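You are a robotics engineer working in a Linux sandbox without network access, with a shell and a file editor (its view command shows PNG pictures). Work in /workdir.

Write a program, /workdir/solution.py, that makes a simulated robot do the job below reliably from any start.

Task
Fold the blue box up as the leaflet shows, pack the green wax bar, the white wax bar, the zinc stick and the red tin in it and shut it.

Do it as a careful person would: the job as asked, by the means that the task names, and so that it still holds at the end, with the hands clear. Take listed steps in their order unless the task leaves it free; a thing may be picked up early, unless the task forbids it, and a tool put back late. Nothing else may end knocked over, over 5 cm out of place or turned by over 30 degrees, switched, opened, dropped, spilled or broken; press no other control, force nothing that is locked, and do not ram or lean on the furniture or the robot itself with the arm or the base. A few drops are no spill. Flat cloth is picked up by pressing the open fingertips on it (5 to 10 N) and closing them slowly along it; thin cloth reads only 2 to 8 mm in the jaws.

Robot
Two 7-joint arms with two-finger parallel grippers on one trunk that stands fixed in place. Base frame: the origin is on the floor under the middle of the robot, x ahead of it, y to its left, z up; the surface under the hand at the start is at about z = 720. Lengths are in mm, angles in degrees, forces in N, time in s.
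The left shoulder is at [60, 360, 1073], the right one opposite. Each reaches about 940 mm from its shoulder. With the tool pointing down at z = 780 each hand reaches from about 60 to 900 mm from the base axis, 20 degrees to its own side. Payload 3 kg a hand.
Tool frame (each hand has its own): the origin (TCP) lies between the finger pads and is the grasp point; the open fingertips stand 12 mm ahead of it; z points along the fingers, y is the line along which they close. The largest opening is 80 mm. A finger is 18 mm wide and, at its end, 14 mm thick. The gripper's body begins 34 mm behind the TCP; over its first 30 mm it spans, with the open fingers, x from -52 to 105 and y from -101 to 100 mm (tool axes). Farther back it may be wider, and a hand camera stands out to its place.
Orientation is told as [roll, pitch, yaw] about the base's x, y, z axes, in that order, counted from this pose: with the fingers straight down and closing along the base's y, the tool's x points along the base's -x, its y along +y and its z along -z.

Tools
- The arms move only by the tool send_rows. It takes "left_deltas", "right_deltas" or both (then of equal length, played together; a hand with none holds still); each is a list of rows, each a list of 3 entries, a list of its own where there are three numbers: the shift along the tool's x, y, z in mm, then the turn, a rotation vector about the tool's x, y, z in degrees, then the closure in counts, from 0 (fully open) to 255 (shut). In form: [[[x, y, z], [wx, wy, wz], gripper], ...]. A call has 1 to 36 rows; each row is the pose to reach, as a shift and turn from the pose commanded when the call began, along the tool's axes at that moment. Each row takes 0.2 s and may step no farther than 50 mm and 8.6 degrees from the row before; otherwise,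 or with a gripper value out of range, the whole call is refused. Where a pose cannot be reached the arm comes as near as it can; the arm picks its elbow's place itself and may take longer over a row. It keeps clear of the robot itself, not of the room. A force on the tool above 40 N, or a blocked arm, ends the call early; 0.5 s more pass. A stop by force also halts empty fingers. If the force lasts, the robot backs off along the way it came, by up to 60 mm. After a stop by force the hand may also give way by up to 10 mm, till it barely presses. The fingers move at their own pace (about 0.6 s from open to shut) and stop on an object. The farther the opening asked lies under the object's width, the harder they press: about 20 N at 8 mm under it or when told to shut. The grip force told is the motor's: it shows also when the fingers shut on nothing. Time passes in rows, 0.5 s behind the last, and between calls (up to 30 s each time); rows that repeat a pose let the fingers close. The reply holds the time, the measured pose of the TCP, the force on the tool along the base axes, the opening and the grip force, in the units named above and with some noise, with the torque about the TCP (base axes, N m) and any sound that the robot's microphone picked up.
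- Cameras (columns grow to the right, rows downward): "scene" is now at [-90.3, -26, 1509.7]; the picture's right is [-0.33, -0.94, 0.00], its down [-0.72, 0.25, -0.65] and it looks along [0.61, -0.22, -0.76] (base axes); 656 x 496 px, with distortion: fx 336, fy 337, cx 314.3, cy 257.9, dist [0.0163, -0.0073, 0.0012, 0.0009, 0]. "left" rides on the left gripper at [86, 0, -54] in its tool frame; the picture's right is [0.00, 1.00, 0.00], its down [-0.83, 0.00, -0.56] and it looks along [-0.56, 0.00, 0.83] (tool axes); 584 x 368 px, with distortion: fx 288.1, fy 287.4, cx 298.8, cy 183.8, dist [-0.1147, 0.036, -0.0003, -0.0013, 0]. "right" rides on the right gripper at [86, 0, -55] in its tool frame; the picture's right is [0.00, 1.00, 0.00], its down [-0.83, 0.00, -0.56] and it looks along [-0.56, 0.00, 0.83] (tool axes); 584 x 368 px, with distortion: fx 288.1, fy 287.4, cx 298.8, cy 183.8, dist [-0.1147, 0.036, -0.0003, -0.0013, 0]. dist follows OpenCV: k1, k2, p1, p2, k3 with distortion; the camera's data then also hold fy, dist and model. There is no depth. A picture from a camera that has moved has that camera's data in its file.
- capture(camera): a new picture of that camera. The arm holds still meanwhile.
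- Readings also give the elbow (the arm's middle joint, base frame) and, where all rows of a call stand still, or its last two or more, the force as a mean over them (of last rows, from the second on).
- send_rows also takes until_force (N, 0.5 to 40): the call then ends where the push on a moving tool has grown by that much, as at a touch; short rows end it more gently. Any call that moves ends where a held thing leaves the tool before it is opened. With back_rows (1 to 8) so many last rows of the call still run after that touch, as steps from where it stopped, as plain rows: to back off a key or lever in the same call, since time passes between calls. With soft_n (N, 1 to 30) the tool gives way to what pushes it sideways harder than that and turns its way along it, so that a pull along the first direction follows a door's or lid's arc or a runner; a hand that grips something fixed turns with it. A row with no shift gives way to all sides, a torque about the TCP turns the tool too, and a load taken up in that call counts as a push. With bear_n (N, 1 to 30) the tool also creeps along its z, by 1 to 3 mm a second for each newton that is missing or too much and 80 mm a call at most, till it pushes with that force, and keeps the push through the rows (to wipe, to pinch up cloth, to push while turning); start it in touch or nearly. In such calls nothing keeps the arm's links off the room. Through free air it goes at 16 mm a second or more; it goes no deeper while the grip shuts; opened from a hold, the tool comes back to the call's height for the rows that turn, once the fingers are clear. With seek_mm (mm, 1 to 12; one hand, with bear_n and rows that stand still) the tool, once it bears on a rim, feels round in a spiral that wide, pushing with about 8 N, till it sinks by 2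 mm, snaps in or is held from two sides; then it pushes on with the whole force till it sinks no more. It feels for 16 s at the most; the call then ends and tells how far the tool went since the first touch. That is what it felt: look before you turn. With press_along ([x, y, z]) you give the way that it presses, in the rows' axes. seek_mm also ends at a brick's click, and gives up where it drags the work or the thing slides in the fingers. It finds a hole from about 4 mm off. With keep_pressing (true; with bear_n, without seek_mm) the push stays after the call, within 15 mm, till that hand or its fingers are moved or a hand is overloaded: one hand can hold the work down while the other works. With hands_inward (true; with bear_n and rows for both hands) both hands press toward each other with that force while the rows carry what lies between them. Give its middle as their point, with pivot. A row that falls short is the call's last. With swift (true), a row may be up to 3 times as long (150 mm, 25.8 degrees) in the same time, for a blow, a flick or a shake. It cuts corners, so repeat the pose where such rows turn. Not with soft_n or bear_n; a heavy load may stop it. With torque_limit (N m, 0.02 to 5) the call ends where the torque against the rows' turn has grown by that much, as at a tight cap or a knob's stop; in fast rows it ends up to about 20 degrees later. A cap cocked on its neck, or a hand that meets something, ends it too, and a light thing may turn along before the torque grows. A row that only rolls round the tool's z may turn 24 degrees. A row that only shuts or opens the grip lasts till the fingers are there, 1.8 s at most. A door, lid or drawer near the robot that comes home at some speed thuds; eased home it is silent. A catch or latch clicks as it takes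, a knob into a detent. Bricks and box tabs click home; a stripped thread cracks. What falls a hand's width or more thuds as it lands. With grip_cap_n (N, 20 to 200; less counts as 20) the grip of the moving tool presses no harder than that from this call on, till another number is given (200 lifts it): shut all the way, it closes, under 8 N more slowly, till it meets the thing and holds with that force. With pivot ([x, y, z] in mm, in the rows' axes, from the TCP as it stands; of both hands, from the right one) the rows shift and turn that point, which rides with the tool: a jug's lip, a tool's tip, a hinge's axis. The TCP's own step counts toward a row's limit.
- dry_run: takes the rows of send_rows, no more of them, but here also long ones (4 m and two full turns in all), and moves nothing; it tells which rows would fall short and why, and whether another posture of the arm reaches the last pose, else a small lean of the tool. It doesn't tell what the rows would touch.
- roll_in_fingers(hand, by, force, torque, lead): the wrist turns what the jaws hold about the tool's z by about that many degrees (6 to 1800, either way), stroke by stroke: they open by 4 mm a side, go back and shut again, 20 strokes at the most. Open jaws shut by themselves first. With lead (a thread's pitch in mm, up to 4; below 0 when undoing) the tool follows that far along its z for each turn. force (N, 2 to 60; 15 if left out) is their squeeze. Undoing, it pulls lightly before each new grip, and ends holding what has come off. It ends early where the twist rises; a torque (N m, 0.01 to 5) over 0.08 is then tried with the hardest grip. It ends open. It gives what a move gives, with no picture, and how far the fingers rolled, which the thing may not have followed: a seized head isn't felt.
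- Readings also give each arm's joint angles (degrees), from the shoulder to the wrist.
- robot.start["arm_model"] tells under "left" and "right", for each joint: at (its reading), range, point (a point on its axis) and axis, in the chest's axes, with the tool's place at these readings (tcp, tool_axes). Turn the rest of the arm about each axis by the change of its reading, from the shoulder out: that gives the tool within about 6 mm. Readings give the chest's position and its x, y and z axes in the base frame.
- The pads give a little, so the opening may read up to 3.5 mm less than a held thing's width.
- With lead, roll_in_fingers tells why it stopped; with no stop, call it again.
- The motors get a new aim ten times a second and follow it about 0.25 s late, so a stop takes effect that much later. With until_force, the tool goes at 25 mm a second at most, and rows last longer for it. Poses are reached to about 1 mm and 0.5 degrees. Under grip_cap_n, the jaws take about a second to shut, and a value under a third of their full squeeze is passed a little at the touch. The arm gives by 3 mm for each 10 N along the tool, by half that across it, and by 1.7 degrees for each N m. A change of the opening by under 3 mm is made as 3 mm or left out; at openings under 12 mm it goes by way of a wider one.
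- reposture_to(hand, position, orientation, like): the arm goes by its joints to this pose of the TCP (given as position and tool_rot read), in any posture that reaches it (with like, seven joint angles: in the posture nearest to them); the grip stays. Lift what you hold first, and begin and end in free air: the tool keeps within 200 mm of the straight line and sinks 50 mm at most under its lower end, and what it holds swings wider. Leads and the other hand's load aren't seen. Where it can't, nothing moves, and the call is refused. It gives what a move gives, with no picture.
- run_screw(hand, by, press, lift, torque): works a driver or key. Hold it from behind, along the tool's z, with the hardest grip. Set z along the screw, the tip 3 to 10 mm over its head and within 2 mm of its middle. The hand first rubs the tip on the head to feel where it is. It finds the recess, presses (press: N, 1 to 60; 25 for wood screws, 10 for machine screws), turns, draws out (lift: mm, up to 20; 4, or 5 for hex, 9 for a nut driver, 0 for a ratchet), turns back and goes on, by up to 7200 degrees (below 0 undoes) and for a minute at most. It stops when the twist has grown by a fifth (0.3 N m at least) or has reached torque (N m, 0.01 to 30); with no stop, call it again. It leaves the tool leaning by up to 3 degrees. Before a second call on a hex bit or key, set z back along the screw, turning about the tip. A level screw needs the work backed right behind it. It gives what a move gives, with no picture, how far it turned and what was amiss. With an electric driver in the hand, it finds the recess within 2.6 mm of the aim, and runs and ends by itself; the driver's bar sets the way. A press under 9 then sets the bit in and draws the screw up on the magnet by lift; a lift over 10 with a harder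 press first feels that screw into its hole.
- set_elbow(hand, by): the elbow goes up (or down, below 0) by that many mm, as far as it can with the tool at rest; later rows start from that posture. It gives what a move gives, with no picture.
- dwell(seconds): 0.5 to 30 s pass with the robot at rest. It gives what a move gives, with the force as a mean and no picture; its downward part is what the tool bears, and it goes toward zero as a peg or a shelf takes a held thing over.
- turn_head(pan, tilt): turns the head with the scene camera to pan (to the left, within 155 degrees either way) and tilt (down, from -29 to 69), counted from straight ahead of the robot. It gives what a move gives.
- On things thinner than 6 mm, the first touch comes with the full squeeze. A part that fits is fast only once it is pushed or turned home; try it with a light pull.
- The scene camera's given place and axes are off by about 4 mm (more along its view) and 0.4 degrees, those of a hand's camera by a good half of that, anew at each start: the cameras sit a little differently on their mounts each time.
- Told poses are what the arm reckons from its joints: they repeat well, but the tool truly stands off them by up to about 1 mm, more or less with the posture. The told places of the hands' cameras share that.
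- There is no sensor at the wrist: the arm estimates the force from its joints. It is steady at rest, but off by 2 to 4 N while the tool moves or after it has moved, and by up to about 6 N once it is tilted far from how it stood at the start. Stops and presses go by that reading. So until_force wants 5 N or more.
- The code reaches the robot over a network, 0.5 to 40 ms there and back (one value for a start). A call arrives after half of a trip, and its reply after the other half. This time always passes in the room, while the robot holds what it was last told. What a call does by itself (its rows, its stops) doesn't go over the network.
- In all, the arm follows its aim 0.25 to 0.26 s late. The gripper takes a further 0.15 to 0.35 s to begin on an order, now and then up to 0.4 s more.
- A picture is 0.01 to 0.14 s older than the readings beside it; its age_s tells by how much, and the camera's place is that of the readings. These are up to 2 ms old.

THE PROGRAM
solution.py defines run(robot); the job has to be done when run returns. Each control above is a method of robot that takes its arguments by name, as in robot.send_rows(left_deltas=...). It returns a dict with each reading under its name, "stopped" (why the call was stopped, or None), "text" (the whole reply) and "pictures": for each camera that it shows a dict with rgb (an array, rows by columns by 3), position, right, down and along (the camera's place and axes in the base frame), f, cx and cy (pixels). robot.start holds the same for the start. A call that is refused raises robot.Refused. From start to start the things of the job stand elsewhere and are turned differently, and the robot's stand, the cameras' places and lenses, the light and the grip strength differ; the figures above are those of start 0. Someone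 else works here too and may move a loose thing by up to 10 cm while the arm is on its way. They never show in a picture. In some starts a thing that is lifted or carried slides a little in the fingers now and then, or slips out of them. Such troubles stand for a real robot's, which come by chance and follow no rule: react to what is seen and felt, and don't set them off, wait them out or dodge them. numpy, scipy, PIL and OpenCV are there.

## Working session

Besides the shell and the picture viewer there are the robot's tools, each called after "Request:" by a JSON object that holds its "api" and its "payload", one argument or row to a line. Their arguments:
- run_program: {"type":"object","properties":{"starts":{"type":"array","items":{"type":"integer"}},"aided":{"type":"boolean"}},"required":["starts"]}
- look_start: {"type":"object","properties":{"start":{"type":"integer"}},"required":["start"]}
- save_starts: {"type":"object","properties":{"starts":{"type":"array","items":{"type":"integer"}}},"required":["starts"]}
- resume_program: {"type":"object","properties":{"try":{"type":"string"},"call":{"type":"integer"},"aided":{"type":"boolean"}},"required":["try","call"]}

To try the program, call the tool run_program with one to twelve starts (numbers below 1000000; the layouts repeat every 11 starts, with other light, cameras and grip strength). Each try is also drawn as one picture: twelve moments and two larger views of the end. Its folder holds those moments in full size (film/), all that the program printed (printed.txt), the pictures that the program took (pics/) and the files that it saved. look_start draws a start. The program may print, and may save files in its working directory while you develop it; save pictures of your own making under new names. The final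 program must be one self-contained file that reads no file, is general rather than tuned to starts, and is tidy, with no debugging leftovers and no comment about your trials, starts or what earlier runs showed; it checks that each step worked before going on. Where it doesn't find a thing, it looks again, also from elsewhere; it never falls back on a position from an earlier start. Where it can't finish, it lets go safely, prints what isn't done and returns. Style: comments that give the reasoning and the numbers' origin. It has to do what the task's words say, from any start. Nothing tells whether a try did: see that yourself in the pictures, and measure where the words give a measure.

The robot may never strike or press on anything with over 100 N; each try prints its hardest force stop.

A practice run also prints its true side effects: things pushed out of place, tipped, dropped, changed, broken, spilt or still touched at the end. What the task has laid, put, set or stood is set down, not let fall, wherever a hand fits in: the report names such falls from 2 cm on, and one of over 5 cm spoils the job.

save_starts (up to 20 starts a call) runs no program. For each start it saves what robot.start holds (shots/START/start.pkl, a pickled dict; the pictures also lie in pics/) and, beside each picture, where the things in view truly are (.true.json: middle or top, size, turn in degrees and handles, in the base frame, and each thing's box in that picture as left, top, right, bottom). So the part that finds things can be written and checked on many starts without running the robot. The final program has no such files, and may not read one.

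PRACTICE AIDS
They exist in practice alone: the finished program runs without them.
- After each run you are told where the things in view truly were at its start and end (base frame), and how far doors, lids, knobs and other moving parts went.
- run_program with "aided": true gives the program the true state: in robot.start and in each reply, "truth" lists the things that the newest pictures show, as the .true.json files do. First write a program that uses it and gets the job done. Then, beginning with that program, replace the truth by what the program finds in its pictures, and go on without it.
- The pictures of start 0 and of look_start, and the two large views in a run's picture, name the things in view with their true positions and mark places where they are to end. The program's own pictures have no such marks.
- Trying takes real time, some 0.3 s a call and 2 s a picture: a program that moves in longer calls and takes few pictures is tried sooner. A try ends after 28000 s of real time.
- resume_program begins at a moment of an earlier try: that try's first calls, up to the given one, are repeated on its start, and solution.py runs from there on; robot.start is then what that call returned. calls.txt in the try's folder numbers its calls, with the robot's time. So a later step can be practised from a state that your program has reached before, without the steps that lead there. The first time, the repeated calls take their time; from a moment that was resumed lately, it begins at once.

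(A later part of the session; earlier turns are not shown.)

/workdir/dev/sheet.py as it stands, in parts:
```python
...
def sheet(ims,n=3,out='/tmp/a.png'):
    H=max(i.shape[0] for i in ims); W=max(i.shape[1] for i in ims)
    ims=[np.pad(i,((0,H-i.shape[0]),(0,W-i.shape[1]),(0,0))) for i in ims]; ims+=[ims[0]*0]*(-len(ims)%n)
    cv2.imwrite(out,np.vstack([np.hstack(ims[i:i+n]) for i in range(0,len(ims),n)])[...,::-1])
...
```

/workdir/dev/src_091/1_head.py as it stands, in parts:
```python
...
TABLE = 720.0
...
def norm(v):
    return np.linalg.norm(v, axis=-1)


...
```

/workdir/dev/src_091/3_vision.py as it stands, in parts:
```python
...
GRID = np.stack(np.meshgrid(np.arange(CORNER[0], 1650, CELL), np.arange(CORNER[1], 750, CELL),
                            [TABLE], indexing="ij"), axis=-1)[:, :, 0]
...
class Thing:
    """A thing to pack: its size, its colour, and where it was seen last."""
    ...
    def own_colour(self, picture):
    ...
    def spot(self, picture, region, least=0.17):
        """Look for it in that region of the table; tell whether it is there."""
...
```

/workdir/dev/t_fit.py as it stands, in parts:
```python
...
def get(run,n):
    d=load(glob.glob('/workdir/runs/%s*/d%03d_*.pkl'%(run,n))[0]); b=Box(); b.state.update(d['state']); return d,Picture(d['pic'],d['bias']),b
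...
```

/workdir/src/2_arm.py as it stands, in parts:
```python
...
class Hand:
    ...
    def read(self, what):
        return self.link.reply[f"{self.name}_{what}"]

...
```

```bash
cd /workdir && cat src/1_head.py src/2_arm.py src/4_plan.py
```

```text
"""Fold the blue mailer box, pack four things in it and shut it.

The leaflet's way: sides up, front ears in, front wall up and rolled over until
its tabs sit in the floor's slots, back ears in, back wall up, wings and flap
folded, lid shut with wings and flap inside.

A crease keeps only about 0.6 of the angle it was bent to, so a panel that has
to stand by itself is bent to some 150 degrees. The flap is left springy on
purpose: wedged against the front wall, it is what holds the lid shut.

Units are mm, degrees, N and s. Box frame: origin on the table under the middle
of the floor, y toward the lid, z up.
"""
import re
from contextlib import suppress

import cv2
import numpy as np
from scipy.ndimage import distance_transform_edt, label, map_coordinates
from scipy.optimize import minimize
from scipy.spatial import KDTree
from scipy.spatial.transform import Rotation

TABLE = 720.0
X, Y, Z = np.eye(3)
SHOULDER = {"left": np.array([60.0, 360.0]), "right": np.array([60.0, -360.0])}
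TIP, FINGER = 12.0, 14.0  # a fingertip's lead over the TCP, and its thickness
DOWN = np.diag([-1.0, 1.0, -1.0])  # the tool's axes at roll = pitch = yaw = 0
CAMERA = np.array([86.0, 0.0, -55.0])  # the hand camera, in the tool frame
GIVE = np.array([0.3, 0.3, 0.42])  # how far an arm and the card under it yield, mm per N
SET_TIME = 7.0  # a held crease takes its set with a time constant of about 3 s


class Mishap(Exception):
    """A step went wrong in a way that a new look and another go may mend."""


class OutOfReach(Mishap):
    """The arm cannot get to a pose from the posture it is in."""


class GiveUp(Exception):
    """The job cannot be finished."""


def sin(angle):
    return np.sin(np.radians(angle))


def cos(angle):
    return np.cos(np.radians(angle))


def bearing(v):
    return np.degrees(np.arctan2(v[1], v[0]))


def wrap(angle):
    return (angle + 180) % 360 - 180


def norm(v):
    return np.linalg.norm(v, axis=-1)


def rot(axis, angle):
    return cv2.Rodrigues(np.radians(angle) * np.asarray(axis, float))[0]


def upright(camera_side):
    """Tool axes with the fingers straight down and the hand camera on that side."""
    return np.stack([camera_side, np.cross(-Z, camera_side), -Z], axis=1)


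def leaning(camera_side, angle):
    """As upright, with the wrist leaning toward the camera's side by that angle."""
    return upright(camera_side) @ rot(Y, -angle)


# ---------------------------------------------------------------- the arms

class Link:
    """The robot, its newest readings and its two hands."""

    def __init__(self, robot):
        self.robot, self.reply = robot, robot.start
        self.left, self.right = Hand(self, "left"), Hand(self, "right")


class Hand:
    """One arm, driven by poses in the base frame: (p, R, jaw) is its command."""

    def __init__(self, link, name):
        self.link, self.robot, self.name = link, link.robot, name
        self.side = 1 if name == "right" else -1
        self.p, self.R = self.pose()
        self.jaw = self.read("gripper_width")
        self.zero = np.zeros(3)

    def read(self, what):
        return self.link.reply[f"{self.name}_{what}"]

    def pose(self):
        turn = Rotation.from_euler("xyz", self.read("tool_rot"), degrees=True)
        return np.array(self.read("position"), float), turn.as_matrix() @ DOWN

    def point(self, in_tool):
        """Where a point of the tool is measured to be."""
        p, R = self.pose()
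        return p + R @ in_tool

    def tare(self):
        self.zero = np.array(self.read("contact_force"), float)

    def force(self):
        return self.read("contact_force") - self.zero

    def path(self, way, step=40.0, turn=8.0, hold=0, holding=False, **options):
        """Go through poses (p, R, jaw); R and jaw may be None or left out.

        Card that gives way between the jaws also reads as a held thing leaving
        the tool, so that stop counts as a mishap only when holding is set.
        """
        poses = [(self.p, self.R, self.jaw)]
        for goal in way:
            p0, R0, _ = last = poses[-1]
            p, R, jaw = (old if new is None else new
                         for new, old in zip((*goal, None, None), last))
            swing = Rotation.from_matrix(R0.T @ R).as_rotvec(degrees=True)
            count = int(max(1, np.ceil(norm(p - p0) / step), np.ceil(norm(swing) / turn)))
            poses += [(p0 + (p - p0) * k, R0 @ rot(swing, k), jaw)
                      for k in np.arange(1, count + 1) / count]
        poses = poses[1:] + poses[-1:] * hold
        while poses:
            batch = poses[:36]
            rows = [[(self.R.T @ (p - self.p)).tolist(),
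                     Rotation.from_matrix(self.R.T @ R).as_rotvec(degrees=True).tolist(),
                     int(round(np.clip(255 * (1 - jaw / 80), 0, 255)))] for p, R, jaw in batch]
            reply = self.robot.send_rows(**{self.name + "_deltas": rows}, **options)
            self.link.reply = reply
            self.p, self.R, self.jaw = batch[-1]
            played = len(batch)
            if reply["stopped"] or "out of reach" in reply["text"]:
                self.p, self.R = self.pose()
                why = reply["stopped"]
                row = re.search(r"row (\d+).*held thing", why or "")
                if holding or not row:
                    self.jaw = self.jaw if holding else self.read("gripper_width")
                    raise Mishap(why) if why else OutOfReach(f"the {self.name} arm falls short")
                played = max(1, int(row.group(1)) - 1)
            poses = poses[played:]

    def move(self, p, R=None, jaw=None, **options):
        self.path([(p, R, jaw)], **options)

    def set_jaw(self, jaw, **options):
        """Open or shut on the spot; the first row lasts until the fingers are there."""
        self.move(None, None, jaw, hold=2, **options)
        return self.read("gripper_width")

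    def dwell(self, seconds):
        self.link.reply = self.robot.dwell(seconds=seconds)

    def press(self, force):
        """Settle on a push straight down, with no sideways load left."""
        for trial in range(4):
            lack = force * Z - self.force()
            if trial and abs(lack[2]) < 2.5 and norm(lack[:2]) < 3.5:
                break
            self.move(self.p - GIVE * lack, step=4, hold=2)

    def hold_down(self, point, camera_side, lean, jaw, force=24.0, height=110.0):
        """Pin the card to the table with the fingertips, the wrist leaning out of the way."""
        R, corner = leaning(camera_side, lean), np.array([9 * np.sign(lean), 0, TIP])
        p = point - R @ corner
        self.fly(p + 70 * Z, R, jaw, height)
        self.move(p + 8 * Z, hold=2)
        self.tare()
        self.move(p - 2 * Z, step=3, hold=2)
        self.press(force)
        if abs(self.point(corner)[2] - point[2]) > 6:
            raise Mishap(f"the {self.name} hand found no hold on the box")

    def lower_to(self, p):
        """Go down to p, or until the load touches; tell how far short of p that was."""
        try:
            self.move(p, step=5, hold=1, holding=True, until_force=7)
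        except Mishap as mishap:
            if "force on the tool changed" not in str(mishap):
                raise
        return self.pose()[0][2] - p[2]

    def rise(self, height):
        """Take off any push gently, then go straight up to that height over the table."""
        p = self.pose()[0]
        if p[2] - self.p[2] > 2:
            self.move(p + 4 * Z, step=4)
        if self.p[2] < TABLE + height - 1:
            with suppress(OutOfReach):  # the next flight finds another posture
                self.move(np.array([*self.p[:2], TABLE + height]))

    def twist(self, p, R):
        """How far that pose turns the last joint from the middle of its +-164 degrees.

        The hand is mounted 45 degrees off that middle.
        """
        Q = R @ DOWN
        yaw = bearing([Q[0, 0] + Q[1, 1], Q[1, 0] - Q[0, 1]])
        return wrap(yaw - bearing(p[:2] - SHOULDER[self.name]) - 45 * self.side)

    def fly(self, p, R, jaw=None, height=110.0):
        """Travel at that height to the spot over p, and leave the descent to the caller.

        The posture asked for swings the elbow outward, so the two wrists can
        work close together.
        """
        self.rise(min(height, 130))
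        if jaw is not None and abs(jaw - self.read("gripper_width")) > 1.5:
            self.move(None, None, jaw, grip_cap_n=200)
        top = np.array([*p[:2], max(p[2], TABLE + height)])
        swing = self.side * bearing(p[:2] - SHOULDER[self.name])
        like = [swing - 35, 25, 35, 120, -21, 35, -45 - self.side * self.twist(p, R)]
        angles = Rotation.from_matrix(R @ DOWN).as_euler("xyz", degrees=True)
        try:
            self.link.reply = self.robot.reposture_to(
                hand=self.name, position=top.tolist(), orientation=angles.tolist(), like=like)
        except self.robot.Refused:  # close to the shoulder, rows reach where this does not
            self.move(top, R)
        self.p, self.R = top, R
        if self.link.reply["stopped"]:
            self.p, self.R = self.pose()
            raise Mishap(self.link.reply["stopped"])


# ---------------------------------------------------------------- room on the table

def hidden_by_arms(picture, link):
    """The cells that the arms may hide, each link taken as 120 mm in radius."""
    rays = GRID - picture.eye
    rays /= norm(rays)[..., None]
    hidden = np.zeros(GRID.shape[:2], bool)
    for hand in (link.left, link.right):
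        shoulder, elbow, tool = [*SHOULDER[hand.name], 1073], hand.read("elbow"), hand.pose()[0]
        for point in (*np.linspace(shoulder, elbow, 5), *np.linspace(elbow, tool + 300 * Z, 6),
                      *np.linspace(tool + 300 * Z, tool, 5)):
            sight = point - picture.eye
            hidden |= rays @ sight > np.sqrt(max(0, sight @ sight - 120 ** 2))
    return hidden


def depth_in(region):
    """A map of how far each cell lies inside that region; negative outside."""
    return CELL * (distance_transform_edt(region) - distance_transform_edt(~region))


def cores(region, radius):
    """The parts of a region that a disc of that radius fits in."""
    return depth_in(depth_in(region) > radius) > -radius


def lookup(chart, points):
    cells = (np.asarray(points)[..., :2] - CORNER) / CELL
    return map_coordinates(chart, np.moveaxis(cells, -1, 0), order=1, mode="nearest")


def placed(points, poses):
    """Box-frame points (x, y) as they lie for each box pose (x, y, yaw)."""
    x, y, yaw = np.moveaxis(np.asarray(poses, float)[..., None], -2, 0)
    u, v = np.transpose(points)
    return np.stack([x + u * cos(yaw) - v * sin(yaw), y + u * sin(yaw) + v * cos(yaw)], axis=-1)


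def lattice(*ranges):
    axes = np.meshgrid(*(np.arange(low, high + 1.0, step) for low, high, step in ranges))
    return np.stack(axes, axis=-1).reshape(-1, len(ranges))


def short_of(value, wanted):
    return np.maximum(0, wanted - value)


BLANK = np.vstack([lattice((-130, 130, 20), (-116, 220, 24)),
                   lattice((-85, 85, 17), (-155, 266, 21))])

# The panels in the order of work, with points that the hand needs 45 mm of room around.
# At a station the lid points to the robot's right, so the box's left is its far side, where
# the gripper's body reaches toward the leaflet, and its right is near the shoulder.
WORK = {"left side": [(-217, 45)], "right side": [(153, 45)],
        "right front ear": [(0, -90)], "left front ear": [(-145, -90), (-95, -180)],
        "front wall": [(-20, -230)], "left back ear": [(-145, 90)], "right back ear": [(120, 95)],
        "right lid wing": [(140, 163)], "left lid wing": [(-205, 163)],
        "lid flap": [(0, 340)], "back wall": [(110, 140)]}


class Table:
    """Maps of the distance to the table's edge and to all that must stay untouched."""

    def __init__(self, picture, hidden, box):
        rgb = cv2.GaussianBlur(picture.rgb, (0, 0), 1)
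        light = np.log(rgb.mean(2))
        grey = (picture.sample(rgb.min(2) / rgb.max(2), GRID) > 0.86) & ~hidden
        step = picture.sample(cv2.morphologyEx(light, cv2.MORPH_GRADIENT, np.ones((3, 3))), GRID)
        light = picture.sample(light, GRID)
        # Bare table is grey and evenly lit, and it comes in large patches.
        patches = label(cores(grey & (abs(light) < 0.5) & (step < 0.045), 9))[0]
        sizes = np.bincount(patches.ravel(), minlength=2)[1:]
        bare = np.isin(patches, 1 + np.flatnonzero(sizes > 0.12 * sizes.max()))
        if bare.sum() * CELL ** 2 < 400 ** 2:
            raise Mishap("the table does not show")
        # It goes on into the shadows at the foot of things.
        gap, nearest = distance_transform_edt(~bare, return_indices=True)
        bare |= grey & (gap * CELL < 30) & (light < light[tuple(nearest)] + 0.03)
        floor = (picture.sample(rgb[..., 0] / rgb[..., 2], GRID) > 1.4) & ~hidden
        self.edge = self.rectangle(GRID[bare][::7], GRID[floor][::7])
        on_blank = depth_in(stamp([p for p, _ in box.sheets()], bare.shape, CORNER) > 0) > -12
        self.clutter = (self.edge > 15) & ~bare & ~hidden & ~on_blank
        # For now only what is far larger than the things; the 25 gives it back its corners.
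        self.room = depth_in(~cores(self.clutter, 70)) - 25
        self.clutter &= (patches == 0) | (self.room < 0)

    @staticmethod
    def rectangle(inner, outer):
        """The depth in the rectangle about the inner points that takes in fewest outer ones."""
        def depth(points, yaw):
            axes = rot(Z, yaw)[:, :2]
            low, high = np.percentile(inner @ axes, [0.1, 99.9], axis=0)
            return np.minimum(points @ axes - low, high - points @ axes).min(-1)

        yaw = min(np.arange(-45, 45, 0.5), key=lambda yaw: (depth(outer, yaw) > -15).sum())
        return depth(GRID, yaw)

    def set_apart(self, things):
        """Once the things are found, all other clutter counts as an obstacle."""
        for thing in things:
            self.clutter &= (norm(GRID - thing.place) > thing.radius + 30) | (self.room < -35)
        self.room = depth_in(~cores(self.clutter, 18))

    def lack(self, poses, name):
        """By how many mm box poses (x, y, yaw) fall short for the work on that panel.

        Upright, a hand reaches some 780 mm from its shoulder. Nearer than 335 mm its
        elbow is at the limit, and the arm swings about to get there.
        """
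        far = placed([(-110, -105), (-66, -49), (0, 0)], poses) - SHOULDER["left"]
        near = placed([*WORK[name], (0, 100), (0, 200)], poses) - SHOULDER["right"]
        return norm(np.stack([
            short_of(755, norm(far).max(-1)), short_of(norm(near).min(-1), 350),
            short_of(lookup(self.room, placed(WORK[name], poses)).min(-1), 45),
            short_of(lookup(self.room, placed(BLANK[BLANK[:, 0] < -120], poses)).min(-1), 25),
            short_of(lookup(self.edge, placed([(92, -110), (92, 236)], poses)).min(-1), 25)], -1))

    def choose_stations(self):
        """The box pose for each panel: one for all, unless the leaflet leaves too little room."""
        poses = lattice((380, 660, 5), (-290, -130, 10), (176, 194, 3))
        lacks = {name: self.lack(poses, name) for name in WORK}
        awkward = (0.3 * norm(poses - [540, -205, 191])
                   + 2 * sum(np.minimum(lack, 20) for lack in lacks.values()))
        stations, chosen = {}, None
        for name, lack in lacks.items():
            if chosen is None or lack[chosen] > lack.min() + 8:
                chosen = (2 * lack ** 2 + awkward).argmin()
            stations[name] = poses[chosen]
        return stations

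    def choose_route(self, start, station):
        """Box poses from start to station, by way of the halfway pose that keeps clearest."""
        end = np.array([*station[:2], start[2] + wrap(station[2] - start[2])])
        halfway = (start + end) / 2 + lattice((-80, 80, 20), (-160, 80, 20), (-40, 40, 20))
        routes = np.concatenate([np.linspace(start, halfway, 10),
                                 np.linspace(halfway, end, 10)[1:]]).swapaxes(0, 1)
        room = lookup(self.room, placed(BLANK, routes)).min(2)
        edge = lookup(self.edge, placed([(0, -20), (0, 150)], routes)).min(2)
        cost = (short_of(room, 35) ** 2 + short_of(edge, 70) ** 2).sum(1)
        return routes[(cost + (np.diff(routes, axis=1) ** 2).sum((1, 2)) / 100).argmin()]

    def choose_parking(self, thing, others, route, stations):
        """A place for that thing, out of the way of the box, the hands and the others.

        It should lie before the box's front, so that it can be carried in low, not
        over the lid. The fingers need a lane there to roll the front wall up.
        None means that it lies well where it is.
        """
        spots = np.vstack([thing.place, GRID[::3, ::3][self.edge[::3, ::3] > 20]])
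        last = stations["back wall"]
        x, y, _ = ((spots - [*last[:2], TABLE]) @ rot(Z, last[2])).T
        hands = np.vstack([BLANK, lattice((-160, 160, 20), (-125, 295, 20)),
                           lattice((-15, 15, 15), (-210, -150, 20))])
        used = np.vstack([*placed(BLANK, route), *placed(hands, list(stations.values())),
                          placed(lattice((-15, 15, 15), (-270, -230, 20)), stations["front wall"])])
        lacks = [short_of(KDTree(used).query(spots[:, :2])[0], thing.radius + 25),
                 short_of(lookup(self.edge, spots), thing.radius + 15),
                 short_of(lookup(self.room, spots), 90),
                 short_of(735, norm(spots[:, :2] - SHOULDER["right"])),
                 *(short_of(norm(spots - other.place), other.radius + 65) for other in others)]
        cost = np.square(lacks).sum(0) + 900 * (y > -60)
        if np.sqrt(cost[0]) < np.sqrt(cost.min()) + 12:
            return None
        return spots[(cost + 0.1 * np.hypot(x, y)).argmin()]

    def choose_way(self, start, end):
        """Points to carry a thing along: over the table and wide of the obstacles."""
        halfway = (start + end) / 2 + lattice((-150, 150, 25), (-50, 50, 50), (0, 0, 1))
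        ways = np.concatenate([np.linspace(start, halfway, 7),
                               np.linspace(halfway, end, 7)[1:]]).swapaxes(0, 1)
        cost = (short_of(lookup(self.room, ways), 75) ** 2
                + short_of(lookup(self.edge, ways), 35) ** 2).sum(1)
        return ways[(cost + 20 * norm(np.diff(ways, axis=1)).sum(1)).argmin()]
```

```bash
cd /workdir && cat src/5_fold.py; cat dev/t_fit.py; ls runs/092_start9 | tail -30; tail -20 runs/092_start9/printed.txt | cut -c1-200
```

```text
# ---------------------------------------------------------------- bending the card

def start_fold(hand, box, name, along, camera_side, extra=0.0):
    """Bend a flat panel to 40 degrees, so that it rests at about 20 and a finger gets under it.

    The inner finger pins the neighbouring panel to the table. The outer finger's pad
    bites the free edge, and the hand rocks about the inner fingertip. The jaws get a
    single order and follow like a spring; a second one would jolt the wedged edge.
    Tells whether the edge stayed on the pad.
    """
    panel, press = PANELS[name], 26  # with less, the 20 N bite drags the inner finger
    out, width = box.axes @ panel.out, panel.width + extra
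    axis, R = np.cross(out, Z), upright(camera_side)
    pivot = box.at(*(panel.hinge + along)[:2], CARD) + (panel.width - 75 - FINGER) * out
    offset = np.zeros(3)  # the command's lead over the true pose: it makes the forces

    def pose(jaw, tilt, outward=0.0, up=0.0, lead=0.0):
        # The fingertip's rounded corner lets the hand sink as it tilts.
        p = pivot + offset + outward * out + (up - 1.5 * ramp(tilt, 0, 8)) * Z
        return p + rot(axis, tilt) @ ((FINGER + jaw / 2) * out + TIP * Z), rot(axis, tilt + lead) @ R

    def correction(down, inward=0.0):
        return GIVE * (hand.force() - down * Z - inward * out)

    # The outer fingertip comes down beside the edge and skims up to it, 1.2 mm over the table.
    skim = (75 + FINGER) * sin(3) + 1.2 - CARD
    hand.fly(*pose(75, -3, 7), 75)
    hand.move(*pose(75, -3, 7, skim + 5), hold=3)
    hand.tare()
    way = [pose(75, -3, 7, skim), pose(75, -3, -2, skim), pose(75, -1.6, -2, -1.5)]
    offset -= 2 * out + 6 * Z
    hand.path([*way, pose(75, -0.6)], step=2.5, turn=0.7, hold=2)
    for _ in range(3):
        offset += correction(press + 2)
        hand.move(*pose(75, -0.6), step=3, hold=2)
        if norm(correction(press + 2)) < 1.2:
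            break
    if hand.point(TIP * Z)[2] > TABLE + CARD + 4:
        raise Mishap("the fingers did not come down on flat card")
    hand.move(*pose(74, -0.6), 63, hold=1, grip_cap_n=20)
    note(hand, "bite")  # DEV
    offset += 0.6 * correction(press, 3)
    to_crease = hand.read("gripper_width") + 1.2 + FINGER - width  # the pad gives 1.2
    for angles in np.array_split(np.linspace(2, 40, 18), 3):
        way = []
        for angle in angles:
            # The pad's end rolls from the cut edge's middle to its lower corner.
            edge = np.array([to_crease + width * cos(angle) + CARD / 2 * sin(angle),
                             width * sin(angle) - CARD / 2 * (cos(angle) + ramp(angle, 17, 0))])
            jaw, tilt = norm(edge) - FINGER, bearing(edge)
            # The wrist yields by some 2 degrees to the off-centre push.
            way.append(pose(jaw, tilt, lead=1 + 1.3 * ramp(angle, 0, 15)))
        hand.path(way, hold=2)
        offset += 0.8 * correction(press - 1, 3)
    hand.dwell(5.5)
    held = hand.read("gripper_force") > 2.5
    note(hand, "lifted %d" % held)  # DEV
    # Jaws that move under the full press jolt the arm; with none, they shoot the blank away.
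    offset[2] *= 0.4
    hand.move(*pose(jaw, tilt, lead=1.5), step=3, hold=1)
    hand.move(*pose(jaw + 2, tilt, lead=1.5), hand.read("gripper_width") + 3, hold=2)
    offset[2] = 0
    hand.path([pose(jaw + 2, tilt, up=2), pose(jaw + 2, tilt, 8, 5)], step=4)
    hand.rise(100)
    return held


def push_over(hand, box, name, along, camera_side, final):
    """Sweep a started panel over to that angle with the back of the shut fingers.

    The other hand holds the blank. It takes about 5 N, and up to 18 N for a side
    wall whose ears come down on their neighbours.
    """
    panel = PANELS[name]
    out, width, hinge = box.axes @ panel.out, panel.width, box.at(*panel.hinge + along)
    # Leaning out eases the start; under the flap it would lift the lid instead.
    leans = [3, 3, 3, 0] if name == "lid flap" else [9, 13, 13, 0]

    def pose(angle, gap=0):
        lean = np.interp(angle, [15, 35, 60, 84], leans)
        if angle <= 80:  # the finger's back bears on the panel's edge
            outward = width * cos(angle) - 1 - 2 * ramp(angle, 80, 60)  # the arm gives
            up = max(lean / 2 - 0.5, width * sin(angle) - min(12, angle / 4))
        else:  # its corner bears on the panel's face
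            lever = width - np.interp(angle, [95, 130], [13, 8])
            outward = lever * cos(angle) + 0.5 * sin(angle)
            up = lever * sin(angle) - CARD / 2 * cos(angle)
        turn = rot(np.cross(Z, out), lean)
        corner = hinge + (outward + gap) * out + up * Z
        return corner + turn @ (FINGER * out + TIP * Z), turn @ upright(camera_side)

    start = 65 if box[name] > 70 else 15
    p, R = pose(start, 9)
    hand.move(np.array([*p[:2], TABLE + 100]), R)
    hand.move(p, hold=1)
    hand.tare()
    for part in np.array_split(np.linspace(start, final, int((final - start) / 6)), 5):
        hand.path([pose(angle) for angle in part], step=5, hold=1)
        note(hand, "push%.0f" % part[-1])  # DEV
        if hand.force() @ out > 20:
            raise Mishap(f"the {name} does not give way")
    goal, normal = hand.p, out * sin(final) - Z * cos(final)
    for _ in range(6):
        short = (hand.pose()[0] - goal) @ normal
        if short < 0.5:
            break
        spare = 26 - hand.force() @ normal
        hand.move(hand.p - min(1.15 * short, 0.33 * spare) * normal, hold=7)
    hand.dwell(SET_TIME)
    note(hand, "over %.1f" % short)  # DEV
    back = np.linspace(final, 0.5 * final, 7)
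    hand.path([*map(pose, back[1:]), pose(back[-1], 7)], step=10)
    hand.rise(100)


def fold_ear(hand, box, side, end):
    """Swing an ear in about its upright crease with shut fingers; the blank is held."""
    ex, ey, _ = box.axes.T
    across, along = -SIDES[side] * ex, ey if end == "front" else -ey
    foot = box.at(0, 0, CARD / 2) - HALF_X * across - 66.5 * along
    # The wrist leans outward where the arm's reach allows, so that only the fingertip touches.
    lean = np.interp(norm(foot[:2] - SHOULDER[hand.name]), [345, 380, 750, 785], [2, 10, 10, 2])

    def pose(angle, gap=0):
        # A low push spares the side wall at first; a high one later keeps the ear's
        # tip from dipping into the floor's slot.
        height = np.interp(angle, [20, 55, 95, 130], [16, 22, 29, 26])
        turn = rot(np.cross(across, Z), lean * ramp(angle, 130, 70))
        # The finger's corners that can meet the ear: it widens from 15 mm above its end.
        flare = FINGER + 0.65 * max(0, 23 - height)
        corners = np.array([turn @ (x * across + (up - TIP) * Z) + half * along
                            for x in (-9, 9)
                            for half, up in ((FINGER, 0), (FINGER, 15), (flare, 38 - height))])
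        corners += (height + TIP - CARD / 2) * Z
        give = np.interp(angle, [0, 30, 90, 140], [6, 2, 6, 10])  # the side wall's own lean
        inward = across * cos(give) + Z * sin(give)
        ear = -cos(angle) * along + sin(angle) * inward
        normal = -sin(angle) * along - cos(angle) * inward
        contact = np.average(corners, axis=0, weights=np.exp(-corners @ normal / 2))
        wanted = [35 - contact @ ear, CARD / 2 + gap - min(corners @ normal), 0]
        p = foot + np.linalg.solve([ear, normal, Z], wanted) + (height + TIP - CARD / 2) * Z
        return p, turn @ upright(ex)

    hand.fly(*pose(-35, 7), 0)
    hand.move(*pose(-35, 7))
    for angles in (range(-30, 46, 15), range(60, 101, 10), np.linspace(110, 153, 4)):
        hand.path([pose(angle) for angle in angles], step=8, hold=1)
    hand.dwell(SET_TIME)
    note(hand, "ear")  # DEV
    hand.path([pose(angle) for angle in range(138, 60, -15)], step=10)
    hand.rise(70)
    if end == "front":
        # A crease sticks within some 3 degrees. A slanting tap on the ear's top pulls the
        # side wall upright, so that the ear lies low enough for the wall to roll over it.
        base = foot - 8 * along + (TIP - CARD / 2) * Z
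        hand.move(base + 17 * across + 58 * Z, upright(ex))
        hand.path([(base + x * across + z * Z,) for x, z in ((17, 48), (22, 43), (30, 37))],
                  step=6, hold=1)
        hand.move(base + 26 * across + 44 * Z)
    hand.rise(100)


def roll_front_wall(hand, holder, box):
    """Raise the front wall and roll the inner wall over the ears until its tabs sit home.

    Poses are told by the outer finger's pad end: how far it lies inside and above the
    front crease, with the hand's tilt and the jaw.
    """
    ex, ey, _ = box.axes.T

    def pose(inside, up, tilt, jaw, order=None):
        turn = rot(ex, tilt)
        p = box.at(0, inside - HALF_Y, up + CARD / 2) + turn @ (TIP * Z + jaw / 2 * ey)
        return p, turn @ upright(ex), jaw if order is None else order

    def on_arc(radius, angle, tilt, jaw=0, shift=0.0):
        """The same, told by where the inner finger's back corner lies about the crease."""
        return pose(shift - radius * cos(angle) - (jaw + FINGER) * cos(tilt),
                    radius * sin(angle) - (jaw + FINGER) * sin(tilt), tilt, jaw)

    def go(*way, hold=1, **options):
        hand.path(way, step=6, turn=4, hold=hold, **options)
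        note(hand, "roll")  # DEV

    # A wall that has sprung back from an earlier roll is already curled.
    curled = box["inner wall"] > 42
    holder.hold_down(box.at(0, 135 if curled else 45, CARD), ey, 16, 50)
    first = pose(-42, 24, 30, 50) if curled else on_arc(92, 1.6, 4)
    hand.fly(*first)
    hand.move(*first, hold=1)
    hand.tare()
    if curled:
        go(pose(-22, 28, 37, 50), pose(0, 30, 37, 50))
        go(pose(0, 30, 33, 42), pose(0, 30, 25, 35), hold=2)
        keys = [(0, 29, 14, 35), (0, 26, 5, 32)]
    else:
        # The edge holds on the finger's back only if it is pressed with about 7 N.
        shift = 0.0
        for _ in range(4):
            go(on_arc(81, 1.8, 4, shift=shift), hold=2)
            push = -hand.force() @ ey
            if 4 < push < 11:
                break
            shift += 0.33 * (7 - push)
        go(*(on_arc(*k, shift=shift) for k in ((79.5, 6, 11), (78, 12, 19), (75, 22, 28))))
        go(on_arc(72, 35, 35), on_arc(70, 50, 37))
        go(on_arc(68, 65, 37), on_arc(67, 80, 37), on_arc(66, 92, 37))
        # The ears stop the front wall. The outer finger drops behind it, and the inner
        # one curls the rest over.
        go(*(on_arc(66, 92, 37, jaw) for jaw in (7, 14, 21, 28, 35)), hold=2)
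        go(on_arc(66, 110, 37, 35))
        go(pose(-9, 31, 33, 35))
        go(pose(-6, 30, 25, 35))
        holder.rise(90)
        holder.move(holder.p + 100 * ey + 40 * Z)
        keys = [(-5, 29, 14, 35), (-4, 26, 5, 32)]
    for key in (*keys, (-1, 21, 0, 32), (-1, 15, 0, 32), (-1, 8, 0, 32)):
        go(pose(*key), hold=2, grip_cap_n=60)
        if hand.force()[2] > 27:
            raise Mishap("the inner wall jams on its way down")
    # The tabs slide along the floor. They would jam there if the inner pad did not rise a little.
    go(pose(-1, 10, 1, 28, 24), pose(-1, 10, 2, 24), hold=3)
    go(pose(-1, 10.5, 4, 21, 17), pose(-1, 11, 6, 17), hold=3)
    go(pose(-1, 11, 5, 13, 4), hold=0)
    # Rocking the hand forward walks them to the slots, and rocking it back rubs them in.
    for _ in range(5):
        go(pose(-1, 11, 4, 10, 4), hold=4)
        go(pose(-1.5, 10, 0, 10, 4), pose(-2.5, 8, -4, 10, 4), pose(-3.5, 6, -8, 10, 4), hold=4)
        if "click" in hand.link.reply["text"]:
            break
        go(pose(-3, 9, -5, 10, 4), hold=2)
    go(pose(-2, 9, -2, 10, 4))
    go(pose(-2, 9, -2, 10, 60), hold=6)
    hand.rise(110)


def raise_back_wall(hand, box):
    """Swing the lid and the back wall up by the near wing; the tray is held."""
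    ex, ey, _ = box.axes.T
    grip = leaning(-ey, -42)  # halves the swing between leaning back and leaning forward

    def pose(wall, lid, back=0, jaw=None):
        turn = rot(ex, wall + lid)
        crease = box.at(0, HALF_Y, CARD / 2) + WALL * rot(ex, wall) @ ey
        return crease + turn @ (87 * ex + 98 * ey + 22 * Z - back * grip[:, 2]), turn @ grip, jaw

    now = box["back wall"], box["lid"]
    hand.fly(*pose(*now, 30, 24))
    hand.move(*pose(*now, 30))
    hand.move(*pose(*now), step=10)
    hand.move(*pose(*now, 0, 0), hold=5, grip_cap_n=30)
    way = [(wall, 0) for wall in range(int(now[0]) + 6, 43, 6)]
    way += [(50, -3), (58, -6), (66, -9), (74, -11), (82, -12), (90, -12)]
    hand.path([pose(*key) for key in way], step=20, hold=1)
    hand.dwell(SET_TIME)
    note(hand, "raised")  # DEV
    hand.path([pose(80, -9), pose(70, -5), pose(60, -2), pose(52, 0)], step=20, hold=1)
    hand.move(*pose(52, 0, 0, 24), hold=4)
    hand.move(*pose(52, 0, 80))


def shut_lid(hand, helper, box):
    """Push the lid over while the helper backs the front wall and then tucks the flap in."""
    ex, ey, _ = box.axes.T

    def helping(y, z, lean):
        R = leaning(-ey, lean)
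        return box.at(22, y, z) - R @ [-9, 0, TIP], R, 80

    def pushing(slope, behind=False):
        """The open hand with the lid at that slope: 0 is flat open, 180 shut."""
        lid = max(7 * ramp(slope, 37, 77), slope - 90)
        tilt = np.interp(slope, [164, 180], [30, 16])
        turn, ahead = rot(ex, slope), rot(ex, -tilt) @ -ey
        edge = (box.at(-22, HALF_Y, CARD / 2) + WALL * rot(ex, slope - lid) @ ey
                + turn @ (LID * ey - CARD / 2 * Z))
        if behind:  # the rear finger backs the back wall against the helper's push
            tip = edge - (LID + (80 * cos(tilt) - 2) / cos(slope)) * turn @ ey
        elif slope > 180 - tilt:  # the front fingertip presses on the lid
            tip = edge - 60 * turn @ ey
        else:  # the front finger's back pushes the lid
            overlap = np.interp(slope, [60, 100, 150], [14, 18, 46])
            tip = edge - overlap * rot(ex, max(slope, 90 - tilt)) @ ey - FINGER * ahead
        R = rot(ex, -tilt) @ upright(ex)
        return tip - 40 * ahead - TIP * R[:, 2], R, 80

    helper.fly(*helping(-86, 37, 36))
    helper.move(*helping(-86, 37, 36))
    helper.move(*helping(-70, 37, 36), step=5)
    # The lid may have sagged to 28 degrees; the hand comes down well behind that.
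    p, R, jaw = pushing(28)
    hand.fly(p + 25 * ey, R, jaw, height=290)
    hand.move(p + 25 * ey)
    for part in np.array_split(np.linspace(28, 163.5, 20), 5):
        hand.path([pushing(slope) for slope in part], step=15, hold=1, until_force=15)
        note(hand, "shut%.0f" % part[-1])  # DEV
    hand.move(*pushing(163.5, behind=True), step=3, hold=1)
    # The flap's tip now hangs just over the front wall.
    helper.path([helping(-88, 40, 36), helping(-84, 49, 15), helping(-76, 49, 15)], step=8)
    helper.path([helping(-70, 47.5, 15), helping(-63, 45, 15), helping(-56, 44.5, 15)],
                step=2, hold=2)
    note(helper, "tuck")  # DEV
    hand.path([pushing(slope, behind=True) for slope in (165, 167, 169, 171)], step=3, hold=2)
    note(hand, "171")  # DEV
    helper.path([helping(-80, 46, 15), helping(-110, 50, 30)], step=8)
    hand.path([pushing(slope, behind=True) for slope in (174, 177, 180.5)], step=3, hold=2)
    hand.dwell(SET_TIME + 2)
    note(hand, "180")  # DEV
    hand.move(hand.p + 15 * Z + 3 * ey, step=3)
    hand.move(hand.p + 100 * Z + 60 * ey, step=15)


import sys,time,re; sys.path.insert(0,'/workdir/dev'); from sheet import *
for f in ('1_head','3_vision'): exec(open('/workdir/src/%s.py'%f).read())
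src=open('/workdir/dev/dbg.py').read(); exec(src[src.index('class _D'):src.index('class Spy')])
def get(run,n):
    d=load(glob.glob('/workdir/runs/%s*/d%03d_*.pkl'%(run,n))[0]); b=Box(); b.state.update(d['state']); return d,Picture(d['pic'],d['bias']),b
def show(d,P,b): print('a%.2f [%.1f %.1f %.1f]'%(b.agreement(P),b['x'],b['y'],wrap(b['yaw']))+_ang(b.state.get),'| true',_tr(d['truth']))
def over(d,P,b,k=2):
    im=cv2.resize(d['pic']['rgb'],None,fx=k,fy=k,interpolation=cv2.INTER_CUBIC); m=np.uint8(cv2.resize(b.render(P),None,fx=k,fy=k)>.5); im[cv2.morphologyEx(m,cv2.MORPH_GRADIENT,np.ones((2,2)))>0]=255,0,0; return im
c080.pkl
c082.pkl
c084.pkl
c086.pkl
calls.pkl
calls.txt
d004_scene.pkl
d006_hand.pkl
d008_hand.pkl
d010_hand.pkl
d024_hand.pkl
d026_hand.pkl
d040_hand.pkl
d042_hand.pkl
d057_hand.pkl
d059_hand.pkl
d074_hand.pkl
d076_hand.pkl
d078_hand.pkl
d080_hand.pkl
d082_hand.pkl
d084_scene.pkl
d086_hand.pkl
film
film.png
log.txt
pics
printed.txt
solution.py
table.z
Stopped: the red tin is nowhere to be seen. Not done: raise the sides; fold the front ears in; roll the front wall over; fold the back ears in; fold the wings, the flap and the back wall; pack the fou
```

```bash
cd /workdir && cat dev/sheet.py | head -40; tail -22 runs/092_start9/log.txt | cut -c1-200; cat > /tmp/t.py <<'E'
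exec(open('dev/t_fit.py').read())
ims=[]
for n in (74,76,84,86):
    d,P,b=get('092',n); ims.append(d['pic']['rgb'])
sheet(ims,2) if False else None
import numpy as np
H=max(i.shape[0] for i in ims); W=max(i.shape[1] for i in ims)
o=np.zeros((2*H,2*W,3),np.uint8)
for k,i in enumerate(ims): o[(k//2)*H:(k//2)*H+i.shape[0],(k%2)*W:(k%2)*W+i.shape[1]]=i
cv2.imwrite('/tmp/a.png',o[...,::-1])
E
python3 /tmp/t.py
```

```text
import pickle,cv2,numpy as np,glob,sys
def load(f):
    d=pickle.load(open(f,'rb')); d['pic']['rgb']=cv2.imdecode(d['pic']['rgb'],1); return d
def sheet(ims,n=3,out='/tmp/a.png'):
    H=max(i.shape[0] for i in ims); W=max(i.shape[1] for i in ims)
    ims=[np.pad(i,((0,H-i.shape[0]),(0,W-i.shape[1]),(0,0))) for i in ims]; ims+=[ims[0]*0]*(-len(ims)%n)
    cv2.imwrite(out,np.vstack([np.hstack(ims[i:i+n]) for i in range(0,len(ims),n)])[...,::-1])
if __name__=='__main__': sheet([load(f)['pic']['rgb'] for f in sys.argv[1:]])
Traceback (most recent call last):
  File "solution.py", line 1594, in run
    steps[0][1]()
    ~~~~~~~~~~~^^
  File "solution.py", line 1436, in raise_sides
    self.clear_way(self.stations["left side"])
    ~~~~~~~~~~~~~~^^^^^^^^^^^^^^^^^^^^^^^^^^^^
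  File "solution.py", line 1318, in clear_way
    self.until(f"the {thing.name} out of the way", parked,
    ~~~~~~~~~~^^^^^^^^^^^^^^^^^^^^^^^^^^^^^^^^^^^^^^^^^^^^
  File "solution.py", line 1069, in until
    while not done():
              ~~~~^^
  File "solution.py", line 1314, in parked
    self.look_for(thing, thing.trail)
    ~~~~~~~~~~~~~^^^^^^^^^^^^^^^^^^^^
  File "solution.py", line 1173, in look_for
    raise GiveUp(f"the {thing.name} is nowhere to be seen")
<run_path>.GiveUp: the red tin is nowhere to be seen
```

View /tmp/a.png

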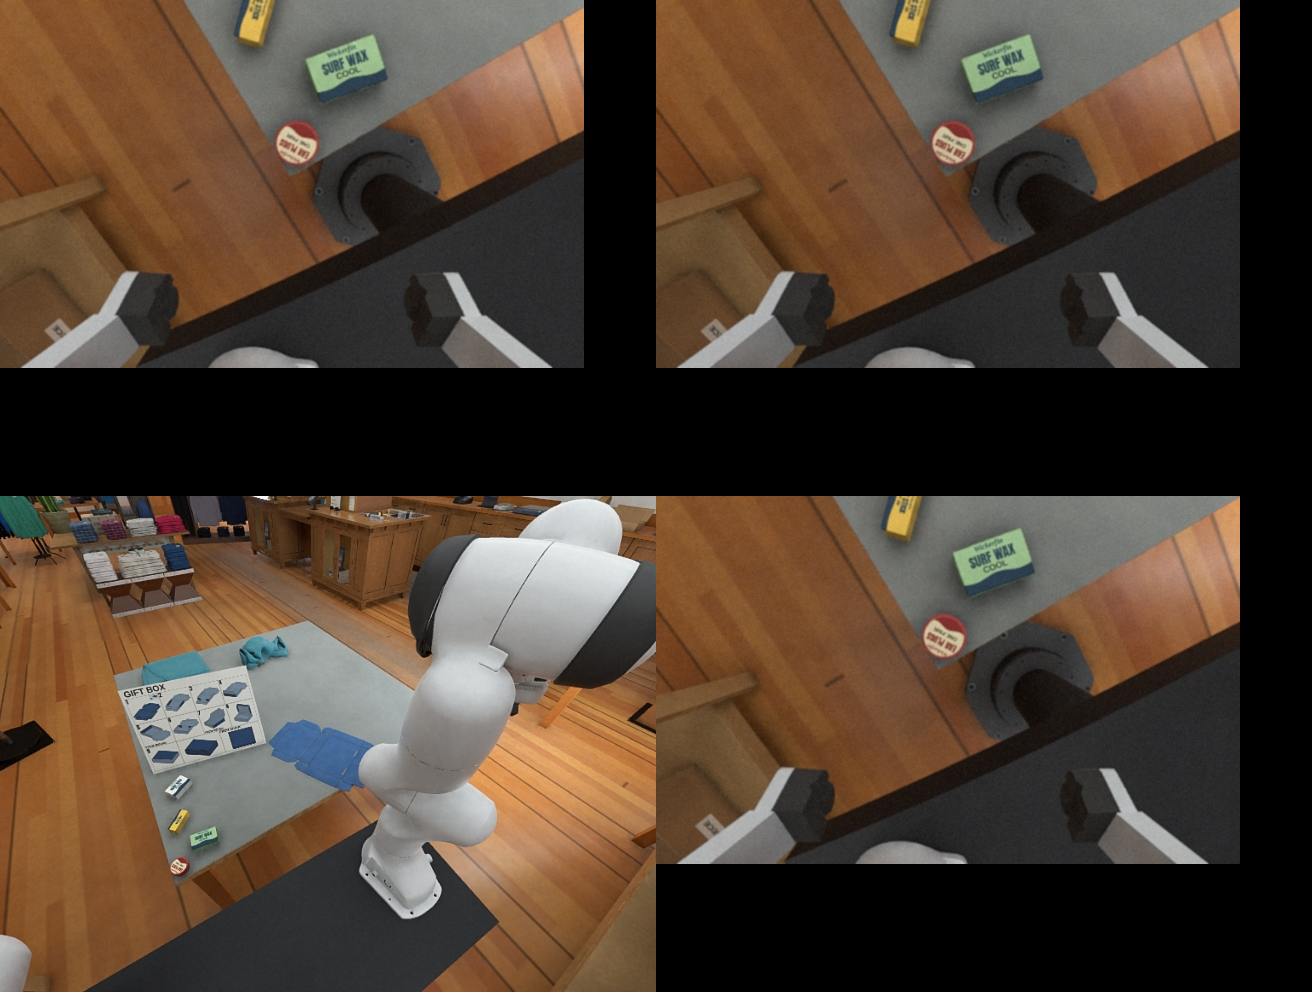

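```bash
cd /workdir && cat dev/t_plan.py; cat > /tmp/t.py <<'E'
exec(open('dev/t_fit.py').read())
ims=[]
for n in (74,86):
    d,P,b=get('092',n)
    t=Thing('red tin',(48,48,22),'red')
    print(t.spot(P,norm(GRID-[330,155,TABLE])<60),t.score,t.contrast)
    ims+=[np.uint8(np.dstack([255*t.own_colour(P)]*3))]
sheet(ims,2)
E
python3 /tmp/t.py
```

```text
import sys,time; sys.path.insert(0,'dev'); from sheet import *
for f in ('1_head','2_arm','3_vision','4_plan'): exec(open('src/%s.py'%f).read())
np.set_printoptions(suppress=True,precision=0)
from kin import Arm
mk=lambda:[Thing("green wax bar",(75,48,24),"green"),Thing("white wax bar",(75,48,24),"white"),Thing("zinc stick",(70,27,26),"yellow"),Thing("red tin",(48,48,22),"red")]
class Rb: start={}
for h,q,p in(('left',[-65.9,-26.3,-2.7,150.2,-1.5,56.2,-27.6],[200,720,1040]),('right',[-70.4,-13.5,-1.2,143.3,-0.3,50.1,-31.5],[200,-780,1010])):
    Rb.start.update({h+'_position':p,h+'_tool_rot':[0,0,0],h+'_gripper_width':80,h+'_elbow':Arm(h).fk(q)[2][3]})
ims=[]; F={}
for f in sorted(glob.glob('runs/067_*/d*_scene.pkl')+glob.glob('runs/0[789]*/d00*_scene.pkl')+glob.glob('runs/1*/d00*_scene.pkl')): F[int(f.split('start')[1].split('/')[0])%11]=f
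for k,f in sorted(F.items()):
    if sys.argv[1:] and str(k) not in sys.argv[1:]: continue
    d=load(f); P=Picture(d['pic']); b=Box(); t0=time.time(); b.search(P,180); b.refine(P,['x','y','yaw'],(2,2,1,1)); th=mk()
    tb=d['truth']['blue box']['centre']; P=Picture(d['pic'],[tb[0]-b['x'],tb[1]-b['y'],0]); b.state.update(x=tb[0],y=tb[1]); T=Table(P,hidden_by_arms(P,Link(Rb)),b)
    for t in th: t.spot(P,(T.edge>0)&(T.room>0))
    T.set_apart(th); S=T.choose_stations(); route=T.choose_route(np.array([b['x'],b['y'],b['yaw']]),S['left side'])
    im=np.uint8(np.clip(np.stack([P.sample(P.rgb[...,i],GRID) for i in range(3)],-1)*150,0,255)).copy()
    im[abs(T.edge)<4]=255,255,0; im[abs(T.room)<4]=255,0,0; im[T.clutter]//=2
    px=lambda p:np.int32((np.asarray(p)[...,:2]-CORNER)[...,::-1]/CELL)
    for r in S.values(): cv2.polylines(im,[cv2.convexHull(px(placed(BLANK,r)))],True,(0,255,255))
    for t in th:
        q=T.choose_parking(t,[o for o in th if o is not t],route,S); t.place=t.place if q is None else q; cv2.circle(im,px(t.place).tolist(),int(t.radius/3),(255,0,255))
    s='';last=None
    for n,r in S.items():
        if last is None or (r!=last).any(): s+='\n    %s'%r
        s+=' %s%.0f'%(''.join(w[0] for w in n.split()),T.lack(r,n)); last=r
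    print(k,'%.1fs'%(time.time()-t0),s[4:]); ims.append(im[20:300,40:560][::-1,::-1])
sheet(ims,3)
False 0.14274052 0.8884228
False 0.13999669 0.7679575
```

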